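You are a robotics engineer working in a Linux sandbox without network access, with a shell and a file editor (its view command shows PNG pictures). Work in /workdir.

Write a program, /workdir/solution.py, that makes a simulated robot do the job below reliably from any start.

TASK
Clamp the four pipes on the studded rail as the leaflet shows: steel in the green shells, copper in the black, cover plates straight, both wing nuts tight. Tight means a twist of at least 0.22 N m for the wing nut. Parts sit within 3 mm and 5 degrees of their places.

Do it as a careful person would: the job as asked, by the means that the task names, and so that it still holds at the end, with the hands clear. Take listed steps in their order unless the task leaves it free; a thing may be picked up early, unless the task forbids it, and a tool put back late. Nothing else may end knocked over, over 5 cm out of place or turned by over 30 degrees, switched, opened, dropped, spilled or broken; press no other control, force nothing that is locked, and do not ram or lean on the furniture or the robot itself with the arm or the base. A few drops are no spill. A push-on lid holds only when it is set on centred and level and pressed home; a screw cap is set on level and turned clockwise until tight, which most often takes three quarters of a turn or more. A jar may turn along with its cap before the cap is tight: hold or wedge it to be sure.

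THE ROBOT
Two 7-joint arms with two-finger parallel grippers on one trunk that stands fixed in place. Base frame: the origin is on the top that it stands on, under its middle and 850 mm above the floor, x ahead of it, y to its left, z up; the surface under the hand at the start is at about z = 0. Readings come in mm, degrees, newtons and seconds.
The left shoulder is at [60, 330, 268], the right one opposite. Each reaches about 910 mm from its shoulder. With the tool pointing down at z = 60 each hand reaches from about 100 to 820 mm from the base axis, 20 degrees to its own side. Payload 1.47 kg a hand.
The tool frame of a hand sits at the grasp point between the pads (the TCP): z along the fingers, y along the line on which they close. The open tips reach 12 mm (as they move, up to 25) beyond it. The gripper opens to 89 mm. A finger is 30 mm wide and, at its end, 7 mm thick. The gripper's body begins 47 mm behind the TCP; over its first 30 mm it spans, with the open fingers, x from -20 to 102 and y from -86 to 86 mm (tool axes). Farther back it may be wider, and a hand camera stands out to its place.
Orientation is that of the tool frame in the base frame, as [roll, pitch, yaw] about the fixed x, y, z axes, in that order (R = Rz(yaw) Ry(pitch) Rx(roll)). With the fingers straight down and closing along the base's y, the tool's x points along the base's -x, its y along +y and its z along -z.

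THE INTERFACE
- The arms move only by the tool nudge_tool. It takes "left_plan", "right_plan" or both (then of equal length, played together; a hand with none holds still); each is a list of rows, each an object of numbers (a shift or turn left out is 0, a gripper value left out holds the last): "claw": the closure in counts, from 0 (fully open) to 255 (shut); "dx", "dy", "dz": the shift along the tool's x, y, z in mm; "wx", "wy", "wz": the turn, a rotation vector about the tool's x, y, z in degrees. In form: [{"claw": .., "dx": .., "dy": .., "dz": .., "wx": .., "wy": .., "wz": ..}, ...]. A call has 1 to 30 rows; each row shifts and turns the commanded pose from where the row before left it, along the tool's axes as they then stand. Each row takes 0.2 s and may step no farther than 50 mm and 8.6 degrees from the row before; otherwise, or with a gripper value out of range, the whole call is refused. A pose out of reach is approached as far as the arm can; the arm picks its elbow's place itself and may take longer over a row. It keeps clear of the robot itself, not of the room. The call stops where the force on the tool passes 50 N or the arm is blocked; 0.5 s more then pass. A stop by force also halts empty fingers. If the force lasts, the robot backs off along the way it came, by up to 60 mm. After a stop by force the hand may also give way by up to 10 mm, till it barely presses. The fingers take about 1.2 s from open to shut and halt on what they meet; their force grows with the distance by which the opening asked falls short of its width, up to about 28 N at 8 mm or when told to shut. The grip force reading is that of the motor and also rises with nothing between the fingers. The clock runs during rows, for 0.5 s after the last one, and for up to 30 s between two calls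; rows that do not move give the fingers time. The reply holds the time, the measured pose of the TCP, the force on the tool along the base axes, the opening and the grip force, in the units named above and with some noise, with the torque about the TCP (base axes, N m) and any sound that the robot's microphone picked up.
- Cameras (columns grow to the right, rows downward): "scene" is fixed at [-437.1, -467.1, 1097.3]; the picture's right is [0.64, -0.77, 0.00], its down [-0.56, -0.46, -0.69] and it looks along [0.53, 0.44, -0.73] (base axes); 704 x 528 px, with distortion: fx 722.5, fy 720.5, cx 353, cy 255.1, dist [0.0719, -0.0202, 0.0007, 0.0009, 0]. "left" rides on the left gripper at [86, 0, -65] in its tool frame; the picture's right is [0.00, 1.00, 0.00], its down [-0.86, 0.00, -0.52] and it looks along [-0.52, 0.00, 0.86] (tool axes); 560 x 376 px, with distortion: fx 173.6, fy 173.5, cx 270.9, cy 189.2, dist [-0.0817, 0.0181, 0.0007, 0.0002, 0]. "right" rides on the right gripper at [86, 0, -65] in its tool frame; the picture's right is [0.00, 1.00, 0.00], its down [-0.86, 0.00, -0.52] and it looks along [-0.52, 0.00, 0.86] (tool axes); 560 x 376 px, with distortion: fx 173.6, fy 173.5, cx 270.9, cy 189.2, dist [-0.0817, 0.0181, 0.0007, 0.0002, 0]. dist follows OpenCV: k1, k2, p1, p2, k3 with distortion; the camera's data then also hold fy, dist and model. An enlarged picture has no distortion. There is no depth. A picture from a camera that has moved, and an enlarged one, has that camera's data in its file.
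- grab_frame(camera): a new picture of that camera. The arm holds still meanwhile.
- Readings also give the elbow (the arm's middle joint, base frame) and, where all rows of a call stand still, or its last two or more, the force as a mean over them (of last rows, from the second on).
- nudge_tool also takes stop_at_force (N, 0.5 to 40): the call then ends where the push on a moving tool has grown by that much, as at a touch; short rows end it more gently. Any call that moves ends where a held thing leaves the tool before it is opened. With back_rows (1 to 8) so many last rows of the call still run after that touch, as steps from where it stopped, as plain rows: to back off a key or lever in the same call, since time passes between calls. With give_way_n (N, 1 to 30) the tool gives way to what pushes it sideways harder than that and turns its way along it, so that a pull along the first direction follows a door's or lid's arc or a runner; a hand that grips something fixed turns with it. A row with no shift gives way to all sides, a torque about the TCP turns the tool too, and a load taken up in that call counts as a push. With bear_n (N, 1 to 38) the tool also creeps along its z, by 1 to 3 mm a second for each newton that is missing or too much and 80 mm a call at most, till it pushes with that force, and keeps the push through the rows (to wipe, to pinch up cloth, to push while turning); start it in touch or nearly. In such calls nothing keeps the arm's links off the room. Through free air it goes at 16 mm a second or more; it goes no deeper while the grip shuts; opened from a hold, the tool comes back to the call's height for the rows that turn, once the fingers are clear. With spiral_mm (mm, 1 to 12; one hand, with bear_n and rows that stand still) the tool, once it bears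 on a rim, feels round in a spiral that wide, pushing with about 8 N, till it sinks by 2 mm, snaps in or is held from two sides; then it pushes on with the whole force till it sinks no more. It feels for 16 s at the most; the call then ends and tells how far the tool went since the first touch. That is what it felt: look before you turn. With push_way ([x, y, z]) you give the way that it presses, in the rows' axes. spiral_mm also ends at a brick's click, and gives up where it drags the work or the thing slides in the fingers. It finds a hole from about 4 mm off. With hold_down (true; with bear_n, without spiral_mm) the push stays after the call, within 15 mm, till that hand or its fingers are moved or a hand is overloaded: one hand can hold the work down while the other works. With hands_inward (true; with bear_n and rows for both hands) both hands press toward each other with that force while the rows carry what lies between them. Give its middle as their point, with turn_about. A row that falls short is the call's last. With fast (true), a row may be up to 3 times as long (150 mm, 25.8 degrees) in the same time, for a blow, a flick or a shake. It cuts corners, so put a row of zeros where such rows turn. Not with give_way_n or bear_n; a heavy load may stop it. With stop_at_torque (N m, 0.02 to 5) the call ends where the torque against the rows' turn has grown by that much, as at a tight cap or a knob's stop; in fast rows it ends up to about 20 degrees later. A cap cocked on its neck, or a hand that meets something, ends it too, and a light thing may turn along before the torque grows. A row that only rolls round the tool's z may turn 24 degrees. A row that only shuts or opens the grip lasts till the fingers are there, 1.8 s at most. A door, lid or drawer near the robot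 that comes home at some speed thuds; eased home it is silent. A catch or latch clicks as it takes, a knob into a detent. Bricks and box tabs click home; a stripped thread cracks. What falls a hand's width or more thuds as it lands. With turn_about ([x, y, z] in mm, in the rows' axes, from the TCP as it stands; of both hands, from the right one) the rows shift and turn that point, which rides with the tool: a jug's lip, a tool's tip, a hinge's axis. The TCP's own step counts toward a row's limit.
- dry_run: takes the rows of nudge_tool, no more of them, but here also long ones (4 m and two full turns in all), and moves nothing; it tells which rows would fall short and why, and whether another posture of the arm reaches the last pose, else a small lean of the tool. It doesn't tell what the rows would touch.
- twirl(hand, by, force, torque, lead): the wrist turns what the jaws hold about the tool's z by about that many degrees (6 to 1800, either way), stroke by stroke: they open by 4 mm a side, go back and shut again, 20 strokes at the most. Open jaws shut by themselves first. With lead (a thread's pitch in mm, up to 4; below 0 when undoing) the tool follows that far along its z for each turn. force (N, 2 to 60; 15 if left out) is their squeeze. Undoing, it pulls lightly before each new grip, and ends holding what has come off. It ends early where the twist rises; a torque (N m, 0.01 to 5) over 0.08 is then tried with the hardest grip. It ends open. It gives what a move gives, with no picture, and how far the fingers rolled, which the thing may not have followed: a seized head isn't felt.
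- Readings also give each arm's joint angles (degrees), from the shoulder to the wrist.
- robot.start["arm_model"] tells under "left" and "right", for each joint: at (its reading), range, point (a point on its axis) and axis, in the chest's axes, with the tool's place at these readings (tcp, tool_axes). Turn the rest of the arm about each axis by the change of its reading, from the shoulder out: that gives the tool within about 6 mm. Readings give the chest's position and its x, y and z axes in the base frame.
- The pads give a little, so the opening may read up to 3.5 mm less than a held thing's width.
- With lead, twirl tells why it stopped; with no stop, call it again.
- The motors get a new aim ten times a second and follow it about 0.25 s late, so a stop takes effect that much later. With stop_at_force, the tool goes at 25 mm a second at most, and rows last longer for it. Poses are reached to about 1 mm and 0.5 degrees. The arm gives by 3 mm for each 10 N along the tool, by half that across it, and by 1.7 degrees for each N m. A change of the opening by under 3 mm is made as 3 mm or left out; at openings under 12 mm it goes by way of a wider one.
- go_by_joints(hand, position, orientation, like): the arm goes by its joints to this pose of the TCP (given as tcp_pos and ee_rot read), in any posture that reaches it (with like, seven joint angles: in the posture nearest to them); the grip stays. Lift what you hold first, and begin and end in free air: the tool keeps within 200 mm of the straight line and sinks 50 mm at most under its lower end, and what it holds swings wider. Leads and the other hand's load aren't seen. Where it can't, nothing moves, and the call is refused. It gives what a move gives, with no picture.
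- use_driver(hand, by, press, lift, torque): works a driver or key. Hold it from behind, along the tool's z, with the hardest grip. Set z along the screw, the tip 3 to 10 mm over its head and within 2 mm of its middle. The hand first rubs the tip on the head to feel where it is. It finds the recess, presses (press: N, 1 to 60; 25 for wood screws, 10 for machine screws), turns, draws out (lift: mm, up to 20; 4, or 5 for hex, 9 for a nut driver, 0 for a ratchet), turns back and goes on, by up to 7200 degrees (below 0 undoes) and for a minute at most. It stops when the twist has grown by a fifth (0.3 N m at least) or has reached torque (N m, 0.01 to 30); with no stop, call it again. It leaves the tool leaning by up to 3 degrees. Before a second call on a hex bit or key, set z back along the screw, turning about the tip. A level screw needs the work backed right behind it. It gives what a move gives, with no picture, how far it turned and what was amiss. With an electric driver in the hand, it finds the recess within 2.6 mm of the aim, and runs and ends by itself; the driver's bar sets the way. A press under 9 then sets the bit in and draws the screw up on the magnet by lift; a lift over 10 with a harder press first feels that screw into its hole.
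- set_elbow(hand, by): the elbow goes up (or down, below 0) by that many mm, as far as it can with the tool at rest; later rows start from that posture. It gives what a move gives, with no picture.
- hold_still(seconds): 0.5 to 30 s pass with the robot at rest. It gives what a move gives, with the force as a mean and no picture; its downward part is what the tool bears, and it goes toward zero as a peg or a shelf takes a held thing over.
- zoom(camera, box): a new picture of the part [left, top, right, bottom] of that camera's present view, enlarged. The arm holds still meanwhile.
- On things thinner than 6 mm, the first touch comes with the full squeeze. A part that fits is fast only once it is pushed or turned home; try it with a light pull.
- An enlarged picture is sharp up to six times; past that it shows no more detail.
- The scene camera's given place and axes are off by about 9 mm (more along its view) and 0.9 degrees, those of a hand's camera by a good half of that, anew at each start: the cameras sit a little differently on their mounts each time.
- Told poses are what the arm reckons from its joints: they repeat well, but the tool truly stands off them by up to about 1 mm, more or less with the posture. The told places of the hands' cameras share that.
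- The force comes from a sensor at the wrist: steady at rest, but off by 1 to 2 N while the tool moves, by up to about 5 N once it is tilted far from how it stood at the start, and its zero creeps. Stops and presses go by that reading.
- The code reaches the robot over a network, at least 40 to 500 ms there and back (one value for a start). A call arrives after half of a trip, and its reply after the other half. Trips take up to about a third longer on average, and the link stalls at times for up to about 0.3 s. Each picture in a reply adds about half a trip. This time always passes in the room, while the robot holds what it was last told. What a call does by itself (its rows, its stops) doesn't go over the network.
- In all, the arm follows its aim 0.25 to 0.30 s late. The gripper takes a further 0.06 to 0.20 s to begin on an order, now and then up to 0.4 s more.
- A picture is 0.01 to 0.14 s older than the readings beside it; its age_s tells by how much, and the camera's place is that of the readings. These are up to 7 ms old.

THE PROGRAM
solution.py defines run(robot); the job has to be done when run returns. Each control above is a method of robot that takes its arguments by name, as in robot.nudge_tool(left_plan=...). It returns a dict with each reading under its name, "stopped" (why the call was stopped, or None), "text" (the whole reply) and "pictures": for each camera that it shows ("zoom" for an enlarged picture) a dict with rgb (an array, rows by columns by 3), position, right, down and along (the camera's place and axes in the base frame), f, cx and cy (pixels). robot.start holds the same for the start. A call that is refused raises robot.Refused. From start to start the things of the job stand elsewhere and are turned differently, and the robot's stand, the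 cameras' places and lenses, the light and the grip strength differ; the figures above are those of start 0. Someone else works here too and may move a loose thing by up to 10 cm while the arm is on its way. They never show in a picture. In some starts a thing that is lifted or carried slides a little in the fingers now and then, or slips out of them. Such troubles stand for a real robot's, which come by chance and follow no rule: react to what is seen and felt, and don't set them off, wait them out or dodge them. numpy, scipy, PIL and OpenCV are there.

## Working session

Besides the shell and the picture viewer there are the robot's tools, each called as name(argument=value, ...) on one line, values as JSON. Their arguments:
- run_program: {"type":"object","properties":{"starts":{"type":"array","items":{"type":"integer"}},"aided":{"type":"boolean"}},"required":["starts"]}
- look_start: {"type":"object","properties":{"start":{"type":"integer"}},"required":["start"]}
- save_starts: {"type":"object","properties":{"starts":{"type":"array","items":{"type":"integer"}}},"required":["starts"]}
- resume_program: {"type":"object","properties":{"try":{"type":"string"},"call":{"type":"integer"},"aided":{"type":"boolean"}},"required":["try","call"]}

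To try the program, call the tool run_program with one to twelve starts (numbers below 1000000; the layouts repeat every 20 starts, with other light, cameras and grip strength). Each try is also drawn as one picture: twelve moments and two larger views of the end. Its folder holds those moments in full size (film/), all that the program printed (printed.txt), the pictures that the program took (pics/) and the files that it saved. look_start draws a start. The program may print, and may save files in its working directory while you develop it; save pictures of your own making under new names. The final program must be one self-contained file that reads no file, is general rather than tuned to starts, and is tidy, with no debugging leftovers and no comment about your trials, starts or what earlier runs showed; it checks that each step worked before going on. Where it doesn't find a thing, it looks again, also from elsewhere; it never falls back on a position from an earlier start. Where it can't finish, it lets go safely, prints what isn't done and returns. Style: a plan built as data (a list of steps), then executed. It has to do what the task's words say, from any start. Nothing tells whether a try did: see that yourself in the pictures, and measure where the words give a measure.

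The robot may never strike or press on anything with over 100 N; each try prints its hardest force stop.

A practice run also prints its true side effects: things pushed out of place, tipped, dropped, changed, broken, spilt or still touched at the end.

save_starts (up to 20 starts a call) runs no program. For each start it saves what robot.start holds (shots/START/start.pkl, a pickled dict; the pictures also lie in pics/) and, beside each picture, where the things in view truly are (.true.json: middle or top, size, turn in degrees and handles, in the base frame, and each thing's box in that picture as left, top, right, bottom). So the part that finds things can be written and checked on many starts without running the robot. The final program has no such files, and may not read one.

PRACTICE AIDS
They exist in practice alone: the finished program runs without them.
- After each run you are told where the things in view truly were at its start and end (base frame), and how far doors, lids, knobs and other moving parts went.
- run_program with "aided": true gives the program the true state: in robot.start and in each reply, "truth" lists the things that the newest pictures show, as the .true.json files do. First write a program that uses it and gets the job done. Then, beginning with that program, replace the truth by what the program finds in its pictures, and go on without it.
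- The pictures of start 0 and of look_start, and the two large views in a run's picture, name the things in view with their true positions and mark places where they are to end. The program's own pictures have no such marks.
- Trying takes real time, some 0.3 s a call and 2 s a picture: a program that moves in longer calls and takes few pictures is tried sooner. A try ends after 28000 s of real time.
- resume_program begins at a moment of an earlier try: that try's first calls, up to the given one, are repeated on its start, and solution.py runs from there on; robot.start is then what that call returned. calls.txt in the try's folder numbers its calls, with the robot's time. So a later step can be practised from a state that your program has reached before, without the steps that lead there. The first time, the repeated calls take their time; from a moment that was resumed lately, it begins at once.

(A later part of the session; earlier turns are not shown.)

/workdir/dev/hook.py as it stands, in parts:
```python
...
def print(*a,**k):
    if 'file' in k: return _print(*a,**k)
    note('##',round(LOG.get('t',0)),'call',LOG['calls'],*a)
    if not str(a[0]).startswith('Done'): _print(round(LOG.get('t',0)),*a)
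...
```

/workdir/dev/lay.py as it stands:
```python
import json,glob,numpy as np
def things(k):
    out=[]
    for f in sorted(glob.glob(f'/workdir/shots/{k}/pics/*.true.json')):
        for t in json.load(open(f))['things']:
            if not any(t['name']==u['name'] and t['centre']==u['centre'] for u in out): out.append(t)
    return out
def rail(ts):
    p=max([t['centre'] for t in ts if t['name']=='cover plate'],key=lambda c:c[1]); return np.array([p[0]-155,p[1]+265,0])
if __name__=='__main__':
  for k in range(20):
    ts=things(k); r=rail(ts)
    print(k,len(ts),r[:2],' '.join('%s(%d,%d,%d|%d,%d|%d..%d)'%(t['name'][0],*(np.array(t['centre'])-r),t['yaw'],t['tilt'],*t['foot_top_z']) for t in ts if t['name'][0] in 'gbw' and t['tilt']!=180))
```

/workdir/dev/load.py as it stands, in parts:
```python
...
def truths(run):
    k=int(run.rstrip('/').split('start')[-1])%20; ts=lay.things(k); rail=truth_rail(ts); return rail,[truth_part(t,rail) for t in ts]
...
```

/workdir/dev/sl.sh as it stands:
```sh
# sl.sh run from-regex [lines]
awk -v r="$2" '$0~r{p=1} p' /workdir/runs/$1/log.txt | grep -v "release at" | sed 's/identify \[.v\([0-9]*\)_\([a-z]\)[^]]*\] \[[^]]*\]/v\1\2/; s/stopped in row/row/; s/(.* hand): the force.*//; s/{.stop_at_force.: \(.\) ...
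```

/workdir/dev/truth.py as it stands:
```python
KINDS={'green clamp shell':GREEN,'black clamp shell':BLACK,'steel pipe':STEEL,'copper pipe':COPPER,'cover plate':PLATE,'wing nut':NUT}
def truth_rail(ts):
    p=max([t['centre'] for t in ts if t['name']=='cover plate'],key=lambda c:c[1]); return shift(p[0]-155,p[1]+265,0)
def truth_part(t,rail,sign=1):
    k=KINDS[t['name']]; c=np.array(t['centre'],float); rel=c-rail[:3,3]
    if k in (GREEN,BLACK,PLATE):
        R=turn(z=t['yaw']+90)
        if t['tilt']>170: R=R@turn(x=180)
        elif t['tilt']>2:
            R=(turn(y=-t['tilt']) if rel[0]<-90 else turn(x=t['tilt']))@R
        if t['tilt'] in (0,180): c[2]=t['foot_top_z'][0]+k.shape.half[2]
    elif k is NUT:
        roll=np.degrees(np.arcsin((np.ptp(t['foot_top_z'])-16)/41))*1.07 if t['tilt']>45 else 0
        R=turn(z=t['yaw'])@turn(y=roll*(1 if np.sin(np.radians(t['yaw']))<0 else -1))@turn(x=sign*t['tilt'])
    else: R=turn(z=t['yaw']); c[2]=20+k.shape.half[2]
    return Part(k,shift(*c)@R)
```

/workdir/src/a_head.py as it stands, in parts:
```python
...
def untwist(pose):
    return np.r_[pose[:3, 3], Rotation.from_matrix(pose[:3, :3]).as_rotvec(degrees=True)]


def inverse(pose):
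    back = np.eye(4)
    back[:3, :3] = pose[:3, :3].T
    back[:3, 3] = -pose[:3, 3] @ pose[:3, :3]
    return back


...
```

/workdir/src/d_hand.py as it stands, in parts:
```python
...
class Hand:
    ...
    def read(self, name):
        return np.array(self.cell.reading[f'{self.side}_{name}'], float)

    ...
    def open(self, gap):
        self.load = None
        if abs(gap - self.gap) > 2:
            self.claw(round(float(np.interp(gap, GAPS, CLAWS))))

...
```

run_program(starts=[128,129,130,131,132,133,134,135], aided=true)

```text
start 128: the program ran to its end; ended at 1008 s after 541 calls; force stops 0; side effects: none; picture: runs/037_start128/film.png
truly, at the start (base frame, mm): green clamp shell middle [113.0, -157.0, 9.0], turned -179.0 degrees; green clamp shell middle [190.0, 0.0, 21.0], turned -90.0 degrees; green clamp shell middle [190.0, -70.0, 21.0], turned -90.0 degrees; green clamp shell middle [190.0, -140.0, 21.0], turned -90.0 degrees; steel pipe middle [290.0, 495.0, 32.0], turned 0.0 degrees; steel pipe middle [290.0, 551.0, 32.0], turned 0.0 degrees; black clamp shell middle [260.0, 75.0, 19.0], turned 77.0 degrees; black clamp shell middle [146.0, 86.0, 19.0], turned -103.0 degrees; black clamp shell middle [291.0, -70.0, 19.0], turned -90.0 degrees; black clamp shell middle [291.0, -140.0, 19.0], turned -90.0 degrees; copper pipe middle [290.0, 604.0, 29.0], turned 0.0 degrees; copper pipe middle [290.0, 654.0, 29.0], turned 0.0 degrees; cover plate middle [390.0, -15.0, 24.0], turned -90.0 degrees; cover plate middle [390.0, -80.0, 24.0], turned -90.0 degrees; wing nut middle [475.0, -146.0, 20.0], turned -61.0 degrees; wing nut middle [285.0, -6.0, 20.0], turned -115.0 degrees
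truly, at the end (base frame, mm): green clamp shell middle [236.0, 312.0, 125.0], turned -90.0 degrees; green clamp shell middle [235.0, 188.0, 125.0], turned -90.0 degrees; green clamp shell middle [235.0, 188.0, 143.0], turned -90.0 degrees; green clamp shell middle [236.0, 312.0, 143.0], turned 90.0 degrees; steel pipe middle [259.0, 250.0, 134.0], turned -90.0 degrees; steel pipe middle [211.0, 251.0, 134.0], turned -90.0 degrees; black clamp shell middle [235.0, 313.0, 159.0], turned -90.0 degrees; black clamp shell middle [235.0, 188.0, 159.0], turned -90.0 degrees; black clamp shell middle [235.0, 189.0, 174.0], turned -90.0 degrees; black clamp shell middle [235.0, 312.0, 174.0], turned -90.0 degrees; copper pipe middle [255.0, 250.0, 166.0], turned -90.0 degrees; copper pipe middle [215.0, 250.0, 166.0], turned -90.0 degrees; cover plate middle [234.0, 188.0, 183.0], turned 90.0 degrees; cover plate middle [236.0, 313.0, 183.0], turned -90.0 degrees; wing nut middle [235.0, 312.0, 196.0], turned 45.0 degrees; wing nut middle [235.0, 188.0, 196.0], turned 139.0 degrees
241 green shell, grooves down, on the left stud: the green shell is not where it was

start 129: the program ran to its end; ended at 954 s after 560 calls; force stops 0; side effects: none; picture: runs/037_start129/film.png
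truly, at the start (base frame, mm): green clamp shell middle [167.0, 2.0, 15.0], turned 0.0 degrees; green clamp shell middle [201.0, -125.0, 21.0], turned -70.0 degrees; green clamp shell middle [240.0, -220.0, 21.0], turned -90.0 degrees; green clamp shell middle [240.0, -290.0, 21.0], turned -90.0 degrees; steel pipe middle [340.0, 345.0, 32.0], turned 0.0 degrees; steel pipe middle [340.0, 401.0, 32.0], turned 0.0 degrees; black clamp shell middle [319.0, -63.0, 19.0], turned -36.0 degrees; black clamp shell middle [522.0, -139.0, 19.0], turned 58.0 degrees; black clamp shell middle [341.0, -220.0, 19.0], turned -90.0 degrees; black clamp shell middle [341.0, -290.0, 19.0], turned -90.0 degrees; copper pipe middle [340.0, 454.0, 29.0], turned 0.0 degrees; copper pipe middle [340.0, 504.0, 29.0], turned 0.0 degrees; cover plate middle [440.0, -165.0, 24.0], turned -90.0 degrees; cover plate middle [440.0, -230.0, 24.0], turned -90.0 degrees; wing nut middle [318.0, -145.0, 20.0], turned 18.0 degrees; wing nut middle [565.0, -232.0, 20.0], turned 88.0 degrees
truly, at the end (base frame, mm): green clamp shell middle [285.0, 38.0, 125.0], turned -90.0 degrees; green clamp shell middle [286.0, 162.0, 125.0], turned 90.0 degrees; green clamp shell middle [285.0, 38.0, 143.0], turned -90.0 degrees; green clamp shell middle [286.0, 163.0, 143.0], turned -90.0 degrees; steel pipe middle [309.0, 100.0, 134.0], turned -90.0 degrees; steel pipe middle [261.0, 100.0, 134.0], turned -90.0 degrees; black clamp shell middle [285.0, 38.0, 159.0], turned -90.0 degrees; black clamp shell middle [286.0, 163.0, 159.0], turned 90.0 degrees; black clamp shell middle [285.0, 39.0, 174.0], turned -90.0 degrees; black clamp shell middle [286.0, 163.0, 174.0], turned -90.0 degrees; copper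 pipe middle [306.0, 100.0, 166.0], turned -90.0 degrees; copper pipe middle [266.0, 100.0, 166.0], turned -90.0 degrees; cover plate middle [285.0, 38.0, 183.0], turned 89.0 degrees; cover plate middle [286.0, 163.0, 183.0], turned -90.0 degrees; wing nut middle [285.0, 38.0, 196.0], turned -51.0 degrees; wing nut middle [285.0, 162.0, 196.0], turned -49.0 degrees
786 wing nut tight on the right stud: the fingers did not get hold of the wing nut
794 wing nut tight on the right stud: the wing nut is not where it was

start 130: the program ran to its end; ended at 952 s after 548 calls; force stops 0; side effects: none; picture: runs/037_start130/film.png
truly, at the start (base frame, mm): green clamp shell middle [228.0, -66.0, 21.0], turned -14.0 degrees; green clamp shell middle [183.0, 40.0, 21.0], turned 30.0 degrees; green clamp shell middle [240.0, -170.0, 21.0], turned -90.0 degrees; green clamp shell middle [240.0, -240.0, 21.0], turned -90.0 degrees; steel pipe middle [340.0, 395.0, 32.0], turned 0.0 degrees; steel pipe middle [340.0, 451.0, 32.0], turned 0.0 degrees; black clamp shell middle [157.0, 182.0, 7.0], turned -177.0 degrees; black clamp shell middle [406.0, -256.0, 19.0], turned 180.0 degrees; black clamp shell middle [341.0, -170.0, 19.0], turned -90.0 degrees; black clamp shell middle [341.0, -240.0, 19.0], turned -90.0 degrees; copper pipe middle [340.0, 504.0, 29.0], turned 0.0 degrees; copper pipe middle [340.0, 554.0, 29.0], turned 0.0 degrees; cover plate middle [440.0, -115.0, 24.0], turned -90.0 degrees; cover plate middle [440.0, -180.0, 24.0], turned -90.0 degrees; wing nut middle [262.0, -289.0, 8.0], turned 47.0 degrees; wing nut middle [545.0, -204.0, 20.0], turned 143.0 degrees
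truly, at the end (base frame, mm): green clamp shell middle [285.0, 212.0, 125.0], turned -90.0 degrees; green clamp shell middle [285.0, 88.0, 125.0], turned -90.0 degrees; green clamp shell middle [285.0, 88.0, 143.0], turned -90.0 degrees; green clamp shell middle [285.0, 212.0, 143.0], turned -90.0 degrees; steel pipe middle [309.0, 149.0, 134.0], turned -90.0 degrees; steel pipe middle [261.0, 150.0, 134.0], turned -90.0 degrees; black clamp shell middle [285.0, 88.0, 159.0], turned 90.0 degrees; black clamp shell middle [285.0, 212.0, 159.0], turned -90.0 degrees; black clamp shell middle [285.0, 89.0, 174.0], turned -90.0 degrees; black clamp shell middle [285.0, 213.0, 174.0], turned -90.0 degrees; copper pipe middle [305.0, 149.0, 166.0], turned -90.0 degrees; copper pipe middle [265.0, 150.0, 166.0], turned -90.0 degrees; cover plate middle [285.0, 89.0, 183.0], turned 89.0 degrees; cover plate middle [284.0, 212.0, 183.0], turned 90.0 degrees; wing nut middle [285.0, 88.0, 196.0], turned -46.0 degrees; wing nut middle [285.0, 212.0, 196.0], turned -44.0 degrees
506 wing nut tight on the left stud: the wing nut needs another grip
551 wing nut tight on the left stud: the fingers did not get hold of the wing nut
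556 wing nut tight on the left stud: the wing nut is not where it was

start 131: the program ran to its end; ended at 1268 s after 743 calls; force stops 0; side effects: none; picture: runs/037_start131/film.png
truly, at the start (base frame, mm): green clamp shell middle [146.0, -23.0, 21.0], turned 143.0 degrees; green clamp shell middle [135.0, 77.0, 21.0], turned 8.0 degrees; green clamp shell middle [190.0, -170.0, 21.0], turned -90.0 degrees; green clamp shell middle [190.0, -240.0, 21.0], turned -90.0 degrees; steel pipe middle [290.0, 395.0, 32.0], turned 0.0 degrees; steel pipe middle [290.0, 451.0, 32.0], turned 0.0 degrees; black clamp shell middle [291.0, -30.0, 19.0], turned -90.0 degrees; black clamp shell middle [383.0, -270.0, 19.0], turned 16.0 degrees; black clamp shell middle [291.0, -170.0, 19.0], turned -90.0 degrees; black clamp shell middle [291.0, -240.0, 19.0], turned -90.0 degrees; copper pipe middle [290.0, 504.0, 29.0], turned 0.0 degrees; copper pipe middle [290.0, 554.0, 29.0], turned 0.0 degrees; cover plate middle [390.0, -115.0, 24.0], turned -90.0 degrees; cover plate middle [390.0, -180.0, 24.0], turned -90.0 degrees; wing nut middle [480.0, -134.0, 20.0], turned -141.0 degrees; wing nut middle [115.0, -151.0, 8.0], turned -56.0 degrees
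truly, at the end (base frame, mm): green clamp shell middle [235.0, 212.0, 125.0], turned -90.0 degrees; green clamp shell middle [236.0, 87.0, 125.0], turned 90.0 degrees; green clamp shell middle [236.0, 87.0, 143.0], turned -90.0 degrees; green clamp shell middle [235.0, 212.0, 143.0], turned -90.0 degrees; steel pipe middle [260.0, 149.0, 134.0], turned 90.0 degrees; steel pipe middle [212.0, 150.0, 134.0], turned -90.0 degrees; black clamp shell middle [236.0, 88.0, 159.0], turned 90.0 degrees; black clamp shell middle [235.0, 212.0, 159.0], turned -90.0 degrees; black clamp shell middle [236.0, 88.0, 174.0], turned -90.0 degrees; black clamp shell middle [235.0, 212.0, 174.0], turned -90.0 degrees; copper pipe middle [255.0, 149.0, 166.0], turned -90.0 degrees; copper pipe middle [215.0, 149.0, 166.0], turned -90.0 degrees; cover plate middle [235.0, 88.0, 183.0], turned 90.0 degrees; cover plate middle [235.0, 212.0, 183.0], turned -90.0 degrees; wing nut middle [235.0, 212.0, 196.0], turned -41.0 degrees; wing nut middle [235.0, 88.0, 196.0], turned -41.0 degrees
640 wing nut tight on the left stud: the wing nut slipped out of the fingers
1075 wing nut tight on the right stud: the thread did not take

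start 132: the program ran to its end; ended at 1372 s after 661 calls; force stops 0; side effects: none; picture: runs/037_start132/film.png
truly, at the start (base frame, mm): green clamp shell middle [240.0, -130.0, 21.0], turned -90.0 degrees; green clamp shell middle [157.0, -230.0, 9.0], turned 177.0 degrees; green clamp shell middle [240.0, -270.0, 21.0], turned -90.0 degrees; green clamp shell middle [240.0, -340.0, 21.0], turned -90.0 degrees; steel pipe middle [340.0, 295.0, 32.0], turned 0.0 degrees; steel pipe middle [340.0, 351.0, 32.0], turned 0.0 degrees; black clamp shell middle [236.0, -196.0, 19.0], turned -87.0 degrees; black clamp shell middle [505.0, -387.0, 16.0], turned -176.0 degrees; black clamp shell middle [341.0, -270.0, 19.0], turned -90.0 degrees; black clamp shell middle [341.0, -340.0, 19.0], turned -90.0 degrees; copper pipe middle [340.0, 404.0, 29.0], turned 0.0 degrees; copper pipe middle [340.0, 454.0, 29.0], turned 0.0 degrees; cover plate middle [440.0, -215.0, 24.0], turned -90.0 degrees; cover plate middle [440.0, -280.0, 24.0], turned -90.0 degrees; wing nut middle [547.0, -236.0, 20.0], turned -99.0 degrees; wing nut middle [554.0, -318.0, 20.0], turned 116.0 degrees
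truly, at the end (base frame, mm): green clamp shell middle [285.0, -11.0, 125.0], turned -90.0 degrees; green clamp shell middle [285.0, 112.0, 125.0], turned 90.0 degrees; green clamp shell middle [285.0, -12.0, 143.0], turned -90.0 degrees; green clamp shell middle [285.0, 113.0, 143.0], turned -90.0 degrees; steel pipe middle [309.0, 50.0, 134.0], turned -90.0 degrees; steel pipe middle [261.0, 50.0, 134.0], turned -90.0 degrees; black clamp shell middle [285.0, -12.0, 159.0], turned -90.0 degrees; black clamp shell middle [285.0, 112.0, 159.0], turned 90.0 degrees; black clamp shell middle [285.0, -11.0, 174.0], turned -90.0 degrees; black clamp shell middle [285.0, 113.0, 174.0], turned -90.0 degrees; copper pipe middle [305.0, 50.0, 166.0], turned 90.0 degrees; copper pipe middle [265.0, 50.0, 166.0], turned -90.0 degrees; cover plate middle [285.0, -12.0, 183.0], turned -90.0 degrees; cover plate middle [286.0, 113.0, 183.0], turned -90.0 degrees; wing nut middle [285.0, 112.0, 196.0], turned -42.0 degrees; wing nut middle [285.0, -12.0, 196.0], turned -44.0 degrees
114 green shell, grooves up, on the left stud: the fingers did not get hold of the green shell
128 green shell, grooves up, on the left stud: the fingers did not get hold of the green shell
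144 green shell, grooves up, on the left stud: the fingers did not get hold of the green shell
670 near copper pipe: the copper pipe is not where it was

start 133: the program ran to its end; ended at 1182 s after 547 calls; force stops 0; side effects: none; picture: runs/037_start133/film.png
truly, at the start (base frame, mm): green clamp shell middle [278.0, -32.0, 21.0], turned 85.0 degrees; green clamp shell middle [240.0, -150.0, 21.0], turned -90.0 degrees; green clamp shell middle [240.0, -220.0, 21.0], turned -90.0 degrees; green clamp shell middle [240.0, -290.0, 21.0], turned -90.0 degrees; steel pipe middle [340.0, 345.0, 32.0], turned 0.0 degrees; steel pipe middle [340.0, 401.0, 32.0], turned 0.0 degrees; black clamp shell middle [341.0, -80.0, 19.0], turned -90.0 degrees; black clamp shell middle [550.0, -154.0, 19.0], turned 11.0 degrees; black clamp shell middle [341.0, -220.0, 19.0], turned -90.0 degrees; black clamp shell middle [341.0, -290.0, 19.0], turned -90.0 degrees; copper pipe middle [340.0, 454.0, 29.0], turned 0.0 degrees; copper pipe middle [340.0, 504.0, 29.0], turned 0.0 degrees; cover plate middle [440.0, -165.0, 24.0], turned -90.0 degrees; cover plate middle [440.0, -230.0, 24.0], turned -90.0 degrees; wing nut middle [541.0, -294.0, 20.0], turned -117.0 degrees; wing nut middle [471.0, -345.0, 7.0], turned 44.0 degrees
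truly, at the end (base frame, mm): green clamp shell middle [285.0, 39.0, 125.0], turned 90.0 degrees; green clamp shell middle [285.0, 162.0, 125.0], turned -90.0 degrees; green clamp shell middle [285.0, 38.0, 143.0], turned -90.0 degrees; green clamp shell middle [285.0, 163.0, 143.0], turned -90.0 degrees; steel pipe middle [309.0, 101.0, 134.0], turned -90.0 degrees; steel pipe middle [261.0, 100.0, 134.0], turned -90.0 degrees; black clamp shell middle [285.0, 163.0, 159.0], turned 90.0 degrees; black clamp shell middle [285.0, 38.0, 159.0], turned -90.0 degrees; black clamp shell middle [285.0, 39.0, 174.0], turned -90.0 degrees; black clamp shell middle [285.0, 163.0, 174.0], turned -90.0 degrees; copper pipe middle [305.0, 101.0, 166.0], turned -90.0 degrees; copper pipe middle [265.0, 101.0, 166.0], turned -90.0 degrees; cover plate middle [284.0, 38.0, 183.0], turned 90.0 degrees; cover plate middle [284.0, 163.0, 183.0], turned 90.0 degrees; wing nut middle [285.0, 163.0, 196.0], turned -46.0 degrees; wing nut middle [285.0, 39.0, 196.0], turned -46.0 degrees

start 134: the program ran to its end; ended at 1015 s after 571 calls; force stops 0; side effects: none; picture: runs/037_start134/film.png
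truly, at the start (base frame, mm): green clamp shell middle [202.0, 36.0, 21.0], turned -31.0 degrees; green clamp shell middle [114.0, 86.0, 9.0], turned 180.0 degrees; green clamp shell middle [190.0, -70.0, 21.0], turned -90.0 degrees; green clamp shell middle [190.0, -140.0, 21.0], turned -90.0 degrees; steel pipe middle [290.0, 495.0, 32.0], turned 0.0 degrees; steel pipe middle [290.0, 551.0, 32.0], turned 0.0 degrees; black clamp shell middle [291.0, 70.0, 19.0], turned -90.0 degrees; black clamp shell middle [122.0, 220.0, 17.0], turned 148.0 degrees; black clamp shell middle [291.0, -70.0, 19.0], turned -90.0 degrees; black clamp shell middle [291.0, -140.0, 19.0], turned -90.0 degrees; copper pipe middle [290.0, 604.0, 29.0], turned 0.0 degrees; copper pipe middle [290.0, 654.0, 29.0], turned 0.0 degrees; cover plate middle [390.0, -15.0, 24.0], turned -90.0 degrees; cover plate middle [390.0, -80.0, 24.0], turned -90.0 degrees; wing nut middle [482.0, -63.0, 20.0], turned -14.0 degrees; wing nut middle [283.0, -4.0, 20.0], turned 144.0 degrees
truly, at the end (base frame, mm): green clamp shell middle [235.0, 312.0, 125.0], turned -90.0 degrees; green clamp shell middle [235.0, 188.0, 125.0], turned -90.0 degrees; green clamp shell middle [235.0, 188.0, 143.0], turned 90.0 degrees; green clamp shell middle [235.0, 313.0, 143.0], turned -90.0 degrees; steel pipe middle [259.0, 250.0, 134.0], turned -90.0 degrees; steel pipe middle [211.0, 251.0, 134.0], turned -90.0 degrees; black clamp shell middle [235.0, 313.0, 159.0], turned 90.0 degrees; black clamp shell middle [235.0, 188.0, 159.0], turned -90.0 degrees; black clamp shell middle [235.0, 188.0, 174.0], turned -90.0 degrees; black clamp shell middle [235.0, 313.0, 174.0], turned -90.0 degrees; copper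 pipe middle [255.0, 250.0, 166.0], turned -90.0 degrees; copper pipe middle [215.0, 250.0, 166.0], turned -90.0 degrees; cover plate middle [234.0, 188.0, 183.0], turned 90.0 degrees; cover plate middle [236.0, 313.0, 183.0], turned -90.0 degrees; wing nut middle [235.0, 312.0, 196.0], turned 89.0 degrees; wing nut middle [235.0, 188.0, 196.0], turned 47.0 degrees
124 green shell, grooves up, on the right stud: the green shell needs another grip
361 black shell, grooves up, on the right stud: the black shell is not where it was
591 wing nut tight on the left stud: the fingers did not get hold of the wing nut

start 135: the program ran to its end; ended at 1330 s after 618 calls; force stops 0; side effects: none; picture: runs/037_start135/film.png
truly, at the start (base frame, mm): green clamp shell middle [530.0, -190.0, 21.0], turned -155.0 degrees; green clamp shell middle [240.0, -150.0, 21.0], turned -90.0 degrees; green clamp shell middle [240.0, -220.0, 21.0], turned -90.0 degrees; green clamp shell middle [240.0, -290.0, 21.0], turned -90.0 degrees; steel pipe middle [340.0, 345.0, 32.0], turned 0.0 degrees; steel pipe middle [340.0, 401.0, 32.0], turned 0.0 degrees; black clamp shell middle [174.0, 5.0, 18.0], turned -111.0 degrees; black clamp shell middle [306.0, -49.0, 19.0], turned 110.0 degrees; black clamp shell middle [341.0, -220.0, 19.0], turned -90.0 degrees; black clamp shell middle [341.0, -290.0, 19.0], turned -90.0 degrees; copper pipe middle [340.0, 454.0, 29.0], turned 0.0 degrees; copper pipe middle [340.0, 504.0, 29.0], turned 0.0 degrees; cover plate middle [440.0, -165.0, 24.0], turned -90.0 degrees; cover plate middle [440.0, -230.0, 24.0], turned -90.0 degrees; wing nut middle [483.0, -336.0, 10.0], turned -92.0 degrees; wing nut middle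 [526.0, -277.0, 20.0], turned 148.0 degrees
truly, at the end (base frame, mm): green clamp shell middle [286.0, 162.0, 125.0], turned -91.0 degrees; green clamp shell middle [284.0, 38.0, 125.0], turned -91.0 degrees; green clamp shell middle [284.0, 39.0, 143.0], turned -91.0 degrees; green clamp shell middle [286.0, 163.0, 143.0], turned -91.0 degrees; steel pipe middle [309.0, 100.0, 134.0], turned 89.0 degrees; steel pipe middle [261.0, 100.0, 134.0], turned 89.0 degrees; black clamp shell middle [285.0, 38.0, 159.0], turned -90.0 degrees; black clamp shell middle [285.0, 162.0, 159.0], turned -90.0 degrees; black clamp shell middle [285.0, 39.0, 174.0], turned -90.0 degrees; black clamp shell middle [285.0, 162.0, 174.0], turned -90.0 degrees; copper pipe middle [305.0, 99.0, 166.0], turned -90.0 degrees; copper pipe middle [265.0, 99.0, 166.0], turned -90.0 degrees; cover plate middle [285.0, 39.0, 183.0], turned 90.0 degrees; cover plate middle [285.0, 162.0, 183.0], turned 90.0 degrees; wing nut middle [285.0, 162.0, 196.0], turned -43.0 degrees; wing nut middle [285.0, 38.0, 196.0], turned -46.0 degrees
531 near copper pipe: the copper pipe is not where it was
```

```bash
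cd /workdir; for s in 128 134 133; do echo == $s; grep -B5 "Done: wing nut" runs/037_start$s/log.txt | cut -c1-170 | sed 's/stopped in.*//' ; done
```

```text
== 128
    move 432 {} [ 0.   0.  -0.1] turn 5 gap 4 F [-0.2 -0.4  0.5] T [ 0.07 -0.05  0.18] 1.5s 
    move 433 {} [0. 0. 0.] turn 5 gap 4 F [ 0.3 -0.6  0.9] T [ 0.13 -0.01  0.24] 1.6s 
    move 434 {} [0. 0. 0.] turn 5 gap 4 F [-0.5 -0.4  0.9] T [-0.03  0.05  0.25] 1.6s 
    move 435 {} [0. 0. 0.] turn 5 gap 4 F [-0.3 -1.2  0.6] T [ 0.25 -0.09  0.31] 1.6s 
    move 436 {} [0. 0. 0.] turn 5 gap 4 F [-0.4 -0.9  0.5] T [ 0.24 -0.12  0.37] 1.6s 
## 803 call 438 Done: wing nut tight on the left stud
--
    move 533 {} [0.  0.1 0. ] turn 5 gap 4 F [-0.1  0.2 -0.1] T [-0.03  0.03  0.11] 1.6s 
    move 534 {} [0. 0. 0.] turn 5 gap 4 F [-0.7  0.2  0. ] T [ 0.01 -0.05  0.22] 1.5s 
    move 535 {} [0. 0. 0.] turn 5 gap 4 F [-0.3  0.   0.2] T [-0.09 -0.16  0.24] 1.6s 
    move 536 {} [ 0.   0.  -0.1] turn 5 gap 4 F [-0.3  0.5 -0.1] T [-0.04 -0.03  0.33] 1.5s 
    move 537 {} [0. 0. 0.] turn 5 gap 4 F [0.2 0.1 0.1] T [-0.12 -0.11  0.38] 1.5s 
## 1003 call 539 Done: wing nut tight on the right stud
== 134
    move 445 {} [-0.1 -0.1  0. ] turn 5 gap 4 F [ 0.1  0.6 -0.9] T [ 0.03 -0.03  0.16] 1.5s 
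    move 446 {} [ 0.   0.  -0.1] turn 5 gap 4 F [ 0.2  0.3 -0.6] T [ 0.08 -0.05  0.24] 1.4s 
    move 447 {} [-0.1  0.   0. ] turn 5 gap 4 F [-0.4  1.  -0.6] T [-0.15 -0.12  0.27] 1.4s 
    move 448 {} [0. 0. 0.] turn 5 gap 4 F [-0.3 -0.6  0. ] T [-0.2  -0.04  0.33] 1.4s 
    move 449 {} [-0.1  0.   0. ] turn 5 gap 4 F [ 0.6  0.9 -1. ] T [ 0.14 -0.03  0.45] 1.4s 
## 790 call 451 Done: wing nut tight on the left stud
--
    move 563 {} [0. 0. 0.] turn 4 gap 4 F [ 0.3 -0.7 -0.8] T [0.04 0.08 0.21] 1.4s 
    move 564 {} [0. 0. 0.] turn 5 gap 4 F [-0.2 -0.5 -0.4] T [0.   0.01 0.21] 1.4s 
    move 565 {} [ 0.   0.  -0.1] turn 5 gap 4 F [ 0.5 -0.1 -0.5] T [-0.03  0.05  0.24] 1.4s 
    move 566 {} [0. 0. 0.] turn 5 gap 4 F [ 1.3  1.7 -0.9] T [ 0.05 -0.05  0.28] 1.4s 
    move 567 {} [0. 0. 0.] turn 5 gap 4 F [-0.3 -1.   0.4] T [0.   0.02 0.45] 1.4s 
## 1012 call 569 Done: wing nut tight on the right stud
== 133
    move 424 {} [0.1 0.  0. ] turn 5 gap 4 F [-1.4  0.7  3.4] T [0.11 0.09 0.14] 1.7s 
    move 425 {} [0. 0. 0.] turn 5 gap 4 F [-2.3  0.7  3.8] T [0.05 0.03 0.2 ] 1.8s 
    move 426 {} [-0.1  0.   0. ] turn 5 gap 4 F [ 0.1 -1.   1.4] T [0.22 0.27 0.28] 1.7s 
    move 427 {} [0. 0. 0.] turn 5 gap 4 F [ 2.3 -2.2  1.3] T [0.16 0.19 0.35] 1.8s 
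    move 428 {} [0.1 0.  0. ] turn 5 gap 4 F [-0.3 -0.5  2.9] T [0.21 0.27 0.45] 1.7s 
## 914 call 430 Done: wing nut tight on the left stud
--
    move 540 {} [0. 0. 0.] turn 4 gap 4 F [ 0.  -0.3  1.6] T [0.   0.02 0.16] 1.8s 
    move 541 {} [ 0.   0.  -0.1] turn 5 gap 4 F [ 1.  -0.6  1.8] T [-0.05  0.04  0.2 ] 1.7s 
    move 542 {} [0.1 0.  0. ] turn 5 gap 4 F [-0.2  0.1  1.9] T [0.01 0.04 0.24] 1.8s 
    move 543 {} [0.  0.1 0. ] turn 5 gap 4 F [-0.1  0.3  2.2] T [-0.01  0.09  0.31] 1.8s 
    move 544 {} [-0.1  0.   0. ] turn 5 gap 4 F [ 0.4 -0.4  1.6] T [0.05 0.08 0.41] 1.7s 
## 1179 call 546 Done: wing nut tight on the right stud
```

```bash
cd /workdir && for s in 132 135; do echo == $s; bash dev/sl.sh 037_start$s "Done: far copper" 9; done; bash dev/sl.sh 037_start132 " take " 24
```

```text
== 132
## 515 call 244 Done: far copper pipe
 rake 244 copper pipe [44.6 403.9 28.9] left by [-0 -120 0.] tool z [-0.19 -0.04 -0.98] y [-0.31 0.95 0.02] end [47.9 425.6 25.2] [-0.19 -0.04 -0.98] 
 v068r -> [45.9 402.4 30.3] yaw -0.9 up [0.01 -0.47 0.88] q 0.89 err [0.1 -1 1.3] (yaw 0.0 tilt 0)
 move 252 f6 [0 -2 -0.2] turn 0 gap 0 F [0.6 -0.6 0.2] 1.5s row 3 
 v069r -> [46.2 401.1 29.7] yaw -0.9 up [0.01 -0.47 0.88] q 0.70 err [0.4 -1.3 0.7] (yaw 0.0 tilt 15)
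 raked to [46.2 401.1 29.7]
 rake 256 copper pipe [46.2 401.1 29.7] left by [-0 -120 0.] tool z [-0.18 0.36 -0.91] y [0.98 0.17 -0.13] end [42.8 430.2 29 ] [-0.18 0.36 -0.91] 
 v070r -> [45.8 403.2 28.6] yaw 0.0 up [0 -0.47 0.88] q 0.78 err [0 0.8 -0.5] (yaw 0.0 tilt 15)
 move 263 f6 [0.3 -2.1 0.5] turn 0 gap 0 F [0.4 0.2 -0.5] 1.5s row 3 
== 135
## 475 call 226 Done: far copper pipe
 rake 226 copper pipe [56.6 405.3 28.3] left by [-0 -120 -0.] tool z [0.62 -0.08 -0.78] y [0.33 0.93 0.17] end [64.2 420.6 35.4] [0.62 -0.08 -0.78] 
 v068r -> [54.4 405.9 29.1] yaw 0.6 up [-0 -0.47 0.88] q 0.59 err [-0.8 2.1 0.1] (yaw 0.0 tilt 0)
 move 237 f6 [0.3 -3 0.8] turn -0 gap 0 F [-0.6 0.7 3.3] 1.6s row 4 
 v069r -> [55.6 405.8 28.1] yaw 0.6 up [-0 -0.47 0.88] q 0.56 err [0.4 2 -0.9] (yaw 0.0 tilt 7)
 raked to [55.6 405.8 28.1]
 rake 241 copper pipe [55.6 405.8 28.1] left by [-0 -120 -0.] tool z [0.21 0.47 -0.86] y [0.95 -0.32 0.06] end [59.4 435.2 30.5] [0.21 0.47 -0.86] 
 v070r -> [54.1 403.7 30.5] yaw 0.6 up [-0 -0.47 0.88] q 0.66 err [-1.1 -0.2 1.5] (yaw 0.0 tilt 7)
 move 248 f6 [-0.3 -4.4 1.4] turn -0 gap 0 F [1.2 1.3 1 ] 1.6s row 4 
 take 56 green shell [-135.8 -280.1 8.9] left FINAL w 30.0 o 38 at [0.6 0 2.3] lean 15 -> 15 goal [-8.5 62.2 125 ] tip 0
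 v034r -> [-136.4 -280.7 8.9] yaw 87.0 up [0 -0 1.] q 0.77 err [0.8 -0.1 -0.1] (yaw 177.0 tilt 0)
 move 62 f5 [-0.2 -7.4 -24.2] turn 0 gap 38 F [-0.3 0.2 1.6] 2.8s row 8 
## 114 call 63 green shell, grooves up, on the left stud: the fingers did not get hold of the green shell
 take 63 green shell [-136.4 -280.7 8.9] left FINAL w 30.0 o 38 at [0.6 0 2.3] lean 15 -> 15 goal [-8.5 62.2 125 ] tip 0
 v035r -> [-136.8 -280.2 8.9] yaw 86.9 up [-0 -0 1.] q 0.78 err [0.4 0.4 -0.1] (yaw 177.0 tilt 0)
 move 67 f5 [0 -6.7 -24.3] turn 0 gap 38 F [0.1 0.2 1.2] 2.8s row 8 
## 128 call 68 green shell, grooves up, on the left stud: the fingers did not get hold of the green shell
 take 68 green shell [-136.8 -280.2 8.9] left FINAL w 30.0 o 38 at [0.6 0 2.3] lean 15 -> 15 goal [-8.5 62.2 125 ] tip 0
 v036r -> [-136.7 -280.4 8.9] yaw 86.9 up [0 -0 1.] q 0.77 err [0.5 0.2 -0.1] (yaw 177.0 tilt 0)
 move 72 f5 [-0.3 -6.5 -24.5] turn 0 gap 38 F [0 0.2 1 ] 2.6s row 8 
## 144 call 73 green shell, grooves up, on the left stud: the fingers did not get hold of the green shell
 take 73 green shell [-136.7 -280.4 8.9] left FINAL w 82.0 o 89 at [0 -1.5 5.5] lean 15 -> 15 goal [-8.5 62.2 125 ] tip 0
 v037r -> [-137.3 -280.4 9 ] yaw 86.9 up [0 0 1.] q 0.80 err [-0 0.1 -0 ] (yaw 177.0 tilt 0)
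 gap 82.1 force [0.9 -0.3 0.7] [-0.4 0 0.2 0 -0.1 0 ]
 in hand 38 [-0.2 0.5 0.1] [-1 0 0.3] gap 82.1 err [-0.1 -0.4 -0 ] (yaw 177.0 tilt 0)
 in hand 39 [-0.2 0.2 0.1] [-1 0 0.5] gap 82.1 err [0.1 0.6 -0.1] (yaw 90.0 tilt 0)
 move 88 {'bear_n': 4} [-0.1 0.5 -20.5] turn -0 gap 82 F [0.1 0 -0.1] 3.5s 
 move 89 {'bear_n': 4} [0 0.1 -48.5] turn 0 gap 82 F [0.3 0 0 ] 6.9s 
 move 90 {'bear_n': 4} [0.1 -0.8 -12.6] turn -0 gap 82 F [-0.8 1.7 6.1] 3.8s 
 on rail v040_measuremounted-l-green [-0.3 -0.4 -0 -0 -0 -0.1] q 0.62 err [-0.4 -0.4 -0 ] (yaw 90.0 tilt 0)
 rail ['v040_measuremounted-l-green'] [284.7 49.9 0 ] -0.1 q 0.37
## 198 call 94 Done: green shell, grooves up, on the left stud
 take 94 green shell [-52.6 -180.6 21 ] left FINAL w 30.0 o 46 at [0 0 2.1] lean 0 -> 0 goal [-8.6 -62.8 125 ] tip 0
```

```bash
cd /workdir && cat > /tmp/c12.py <<'E'
exec(open('/workdir/dev/load.py').read())
for run in sorted(glob.glob('runs/03[5-7]_*')):
    fs=sorted(glob.glob(run+'/s*_choose.pkl')); rail,_=truths(run)
    d0=pickle.load(open(sorted(glob.glob(run+'/v*survey*.pkl'))[0],'rb'))
    S=pickle.load(open(fs[0],'rb')) if fs else pickle.load(open(sorted(glob.glob(run+'/v*.pkl'))[-1],'rb'))
    print(run[5:],'first',untwist(inverse(rail)@d0['board'])[[0,1,5]],'board',untwist(inverse(rail)@S['board'])[[0,1,5]],'rail',untwist(inverse(rail)@S['rail'])[[0,1,5]],[ (n[:2],round(float(P[2,1]),2)) for n,P,_ in S['parts'] if 'pipe' in n and abs(P[2,1])>.01])
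E
python3 /tmp/c12.py; grep -E "identify.*(copper|steel)" runs/037_start13[25]/log.txt | head -14 | cut -c1-220
```

```text
035_start13 first [-0.59  1.83  0.25] board [-0.46  0.09 -0.22] rail [-0.46  0.09 -0.22] []
035_start16 first [ 1.78  0.39 -0.04] board [-0.19 -0.98  0.03] rail [-0.19 -0.98 -0.23] []
035_start19 first [ 3.15 -0.08 -0.09] board [ 0.12 -0.02 -0.04] rail [ 0.12 -0.02  0.12] []
035_start9 first [-0.88 -0.13  0.13] board [-0.88 -0.13  0.13] rail [-0.31 -0.18  0.02] []
036_start16 first [ 2.58  0.55 -0.02] board [-0.16 -1.01  0.01] rail [-0.16 -1.01 -0.1 ] []
036_start36 first [ 3.09  1.47 -0.14] board [-0.24  0.03  0.01] rail [-0.24  0.03 -0.33] [('co', -0.47)]
037_start128 first [-2.16  0.14 -0.21] board [-0.46 -0.3  -0.19] rail [-0.46 -0.3  -0.27] []
037_start129 first [ 1.78 -3.57 -0.03] board [ 0.37 -0.92 -0.16] rail [ 0.37 -0.92 -0.22] []
037_start130 first [-5.48 -1.59 -1.28] board [-0.37  0.06 -0.62] rail [-0.37  0.06  0.14] []
037_start131 first [6.48 0.   0.06] board [0.96 0.79 0.57] rail [ 0.96  0.79 -0.1 ] []
037_start132 first [ 7.18 -2.15  0.24] board [ 9.25  0.59 -0.22] rail [ 0.72  0.29 -0.04] [('co', -0.47)]
037_start133 first [ 2.51 -0.73 -0.04] board [ 0.07 -0.28 -0.11] rail [ 0.07 -0.28 -0.07] []
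037_start134 first [-0.06 -0.81  0.02] board [-0.7   0.12  0.08] rail [-0.7   0.12  0.04] []
037_start135 first [-0.37  0.84  0.12] board [-0.26  0.19 -0.12] rail [-0.26  0.19 -0.02] [('co', -0.47)]
runs/037_start132/log.txt:  identify ['v029_examine-l-copper'] [ 54. 354.  29.] -> [ 47.7 353.9  29. ] yaw -1.1 up [0. 0. 1.] q 0.26 err [-0.2 -2.3  0. ] (yaw 0.0 tilt 0)
runs/037_start132/log.txt:  identify ['v030_examine-l-copper'] [ 53. 404.  29.] -> [ 47.7 406.5  29. ] yaw 0.2 up [0. 0. 1.] q 0.25 err [-0.2  0.4  0. ] (yaw 0.0 tilt 0)
runs/037_start132/log.txt:  identify ['v031_examine-l-copper'] [ 85. 409.  20.] -> [ 46.7 406.6  28.9] yaw -0.6 up [ 0.01 -0.47  0.88] q 0.44 err [-1.1  0.4 -0.1] (yaw 0.0 tilt 0)
runs/037_start132/log.txt:  identify ['v032_examine-l-steel'] [ 54. 245.  33.] -> [ 47.5 245.2  32.5] yaw -1.1 up [0. 0. 1.] q 0.28 err [-0.3 -1.9  0.5] (yaw 0.0 tilt 0)
runs/037_start132/log.txt:  identify ['v033_examine-l-steel'] [ 54. 301.  33.] -> [ 47.5 301.2  32.5] yaw -1.1 up [0. 0. 1.] q 0.28 err [-0.3 -1.9  0.5] (yaw 0.0 tilt 0)
runs/037_start132/log.txt:  identify ['v045_remeasure-r-steel'] [ 45. 242.  33.] -> [ 46.3 244.1  32.5] yaw -0.4 up [0. 0. 1.] q 0.77 err [ 0.6 -0.3  0.5] (yaw 0.0 tilt 0)
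runs/037_start132/log.txt:  identify ['v048_remeasure-l-steel'] [ 45. 298.  33.] -> [ 45.7 302.1  32.5] yaw -0.8 up [0. 0. 1.] q 0.74 err [-0.1  1.7  0.5] (yaw 0.0 tilt 0)
runs/037_start132/log.txt:  identify ['v066_remeasure-l-copper'] [ 46. 351.  29.] -> [ 45.  354.8  29. ] yaw -0.8 up [0. 0. 1.] q 0.64 err [-0.7  1.4  0. ] (yaw 0.0 tilt 0)
runs/037_start132/log.txt:  identify ['v068_remeasure-l-copper'] [ 45. 404.  29.] -> [ 45.9 402.4  30.3] yaw -0.9 up [ 0.01 -0.47  0.88] q 0.89 err [ 0.1 -1.   1.3] (yaw 0.0 tilt 0)
runs/037_start132/log.txt:  identify ['v069_remeasure-l-copper'] [ 46. 401.  30.] -> [ 46.2 401.1  29.7] yaw -0.9 up [ 0.01 -0.47  0.88] q 0.70 err [ 0.4 -1.3  0.7] (yaw 0.0 tilt 15)
runs/037_start132/log.txt:  identify ['v070_remeasure-l-copper'] [ 46. 401.  30.] -> [ 45.8 403.2  28.6] yaw 0.0 up [ 0.   -0.47  0.88] q 0.78 err [ 0.   0.8 -0.5] (yaw 0.0 tilt 15)
runs/037_start132/log.txt:  identify ['v071_remeasure-l-copper'] [ 46. 402.  29.] -> [ 45.4 403.2  28.7] yaw 0.0 up [ 0.   -0.47  0.88] q 0.44 err [-0.3  0.8 -0.3] (yaw 0.0 tilt 15)
runs/037_start132/log.txt:  identify ['v072_remeasure-l-copper'] [ 45. 403.  29.] -> [ 46.4 404.2  28.6] yaw 0.3 up [-0.   -0.47  0.88] q 0.44 err [ 0.6  1.8 -0.4] (yaw 0.0 tilt 15)
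runs/037_start132/log.txt:  identify ['v073_remeasure-l-copper'] [ 46. 404.  29.] -> [ 48.  404.1  29.1] yaw 0.6 up [-0.   -0.47  0.88] q 0.29 err [0.3 1.7 0.1] (yaw 0.0 tilt 30)
```

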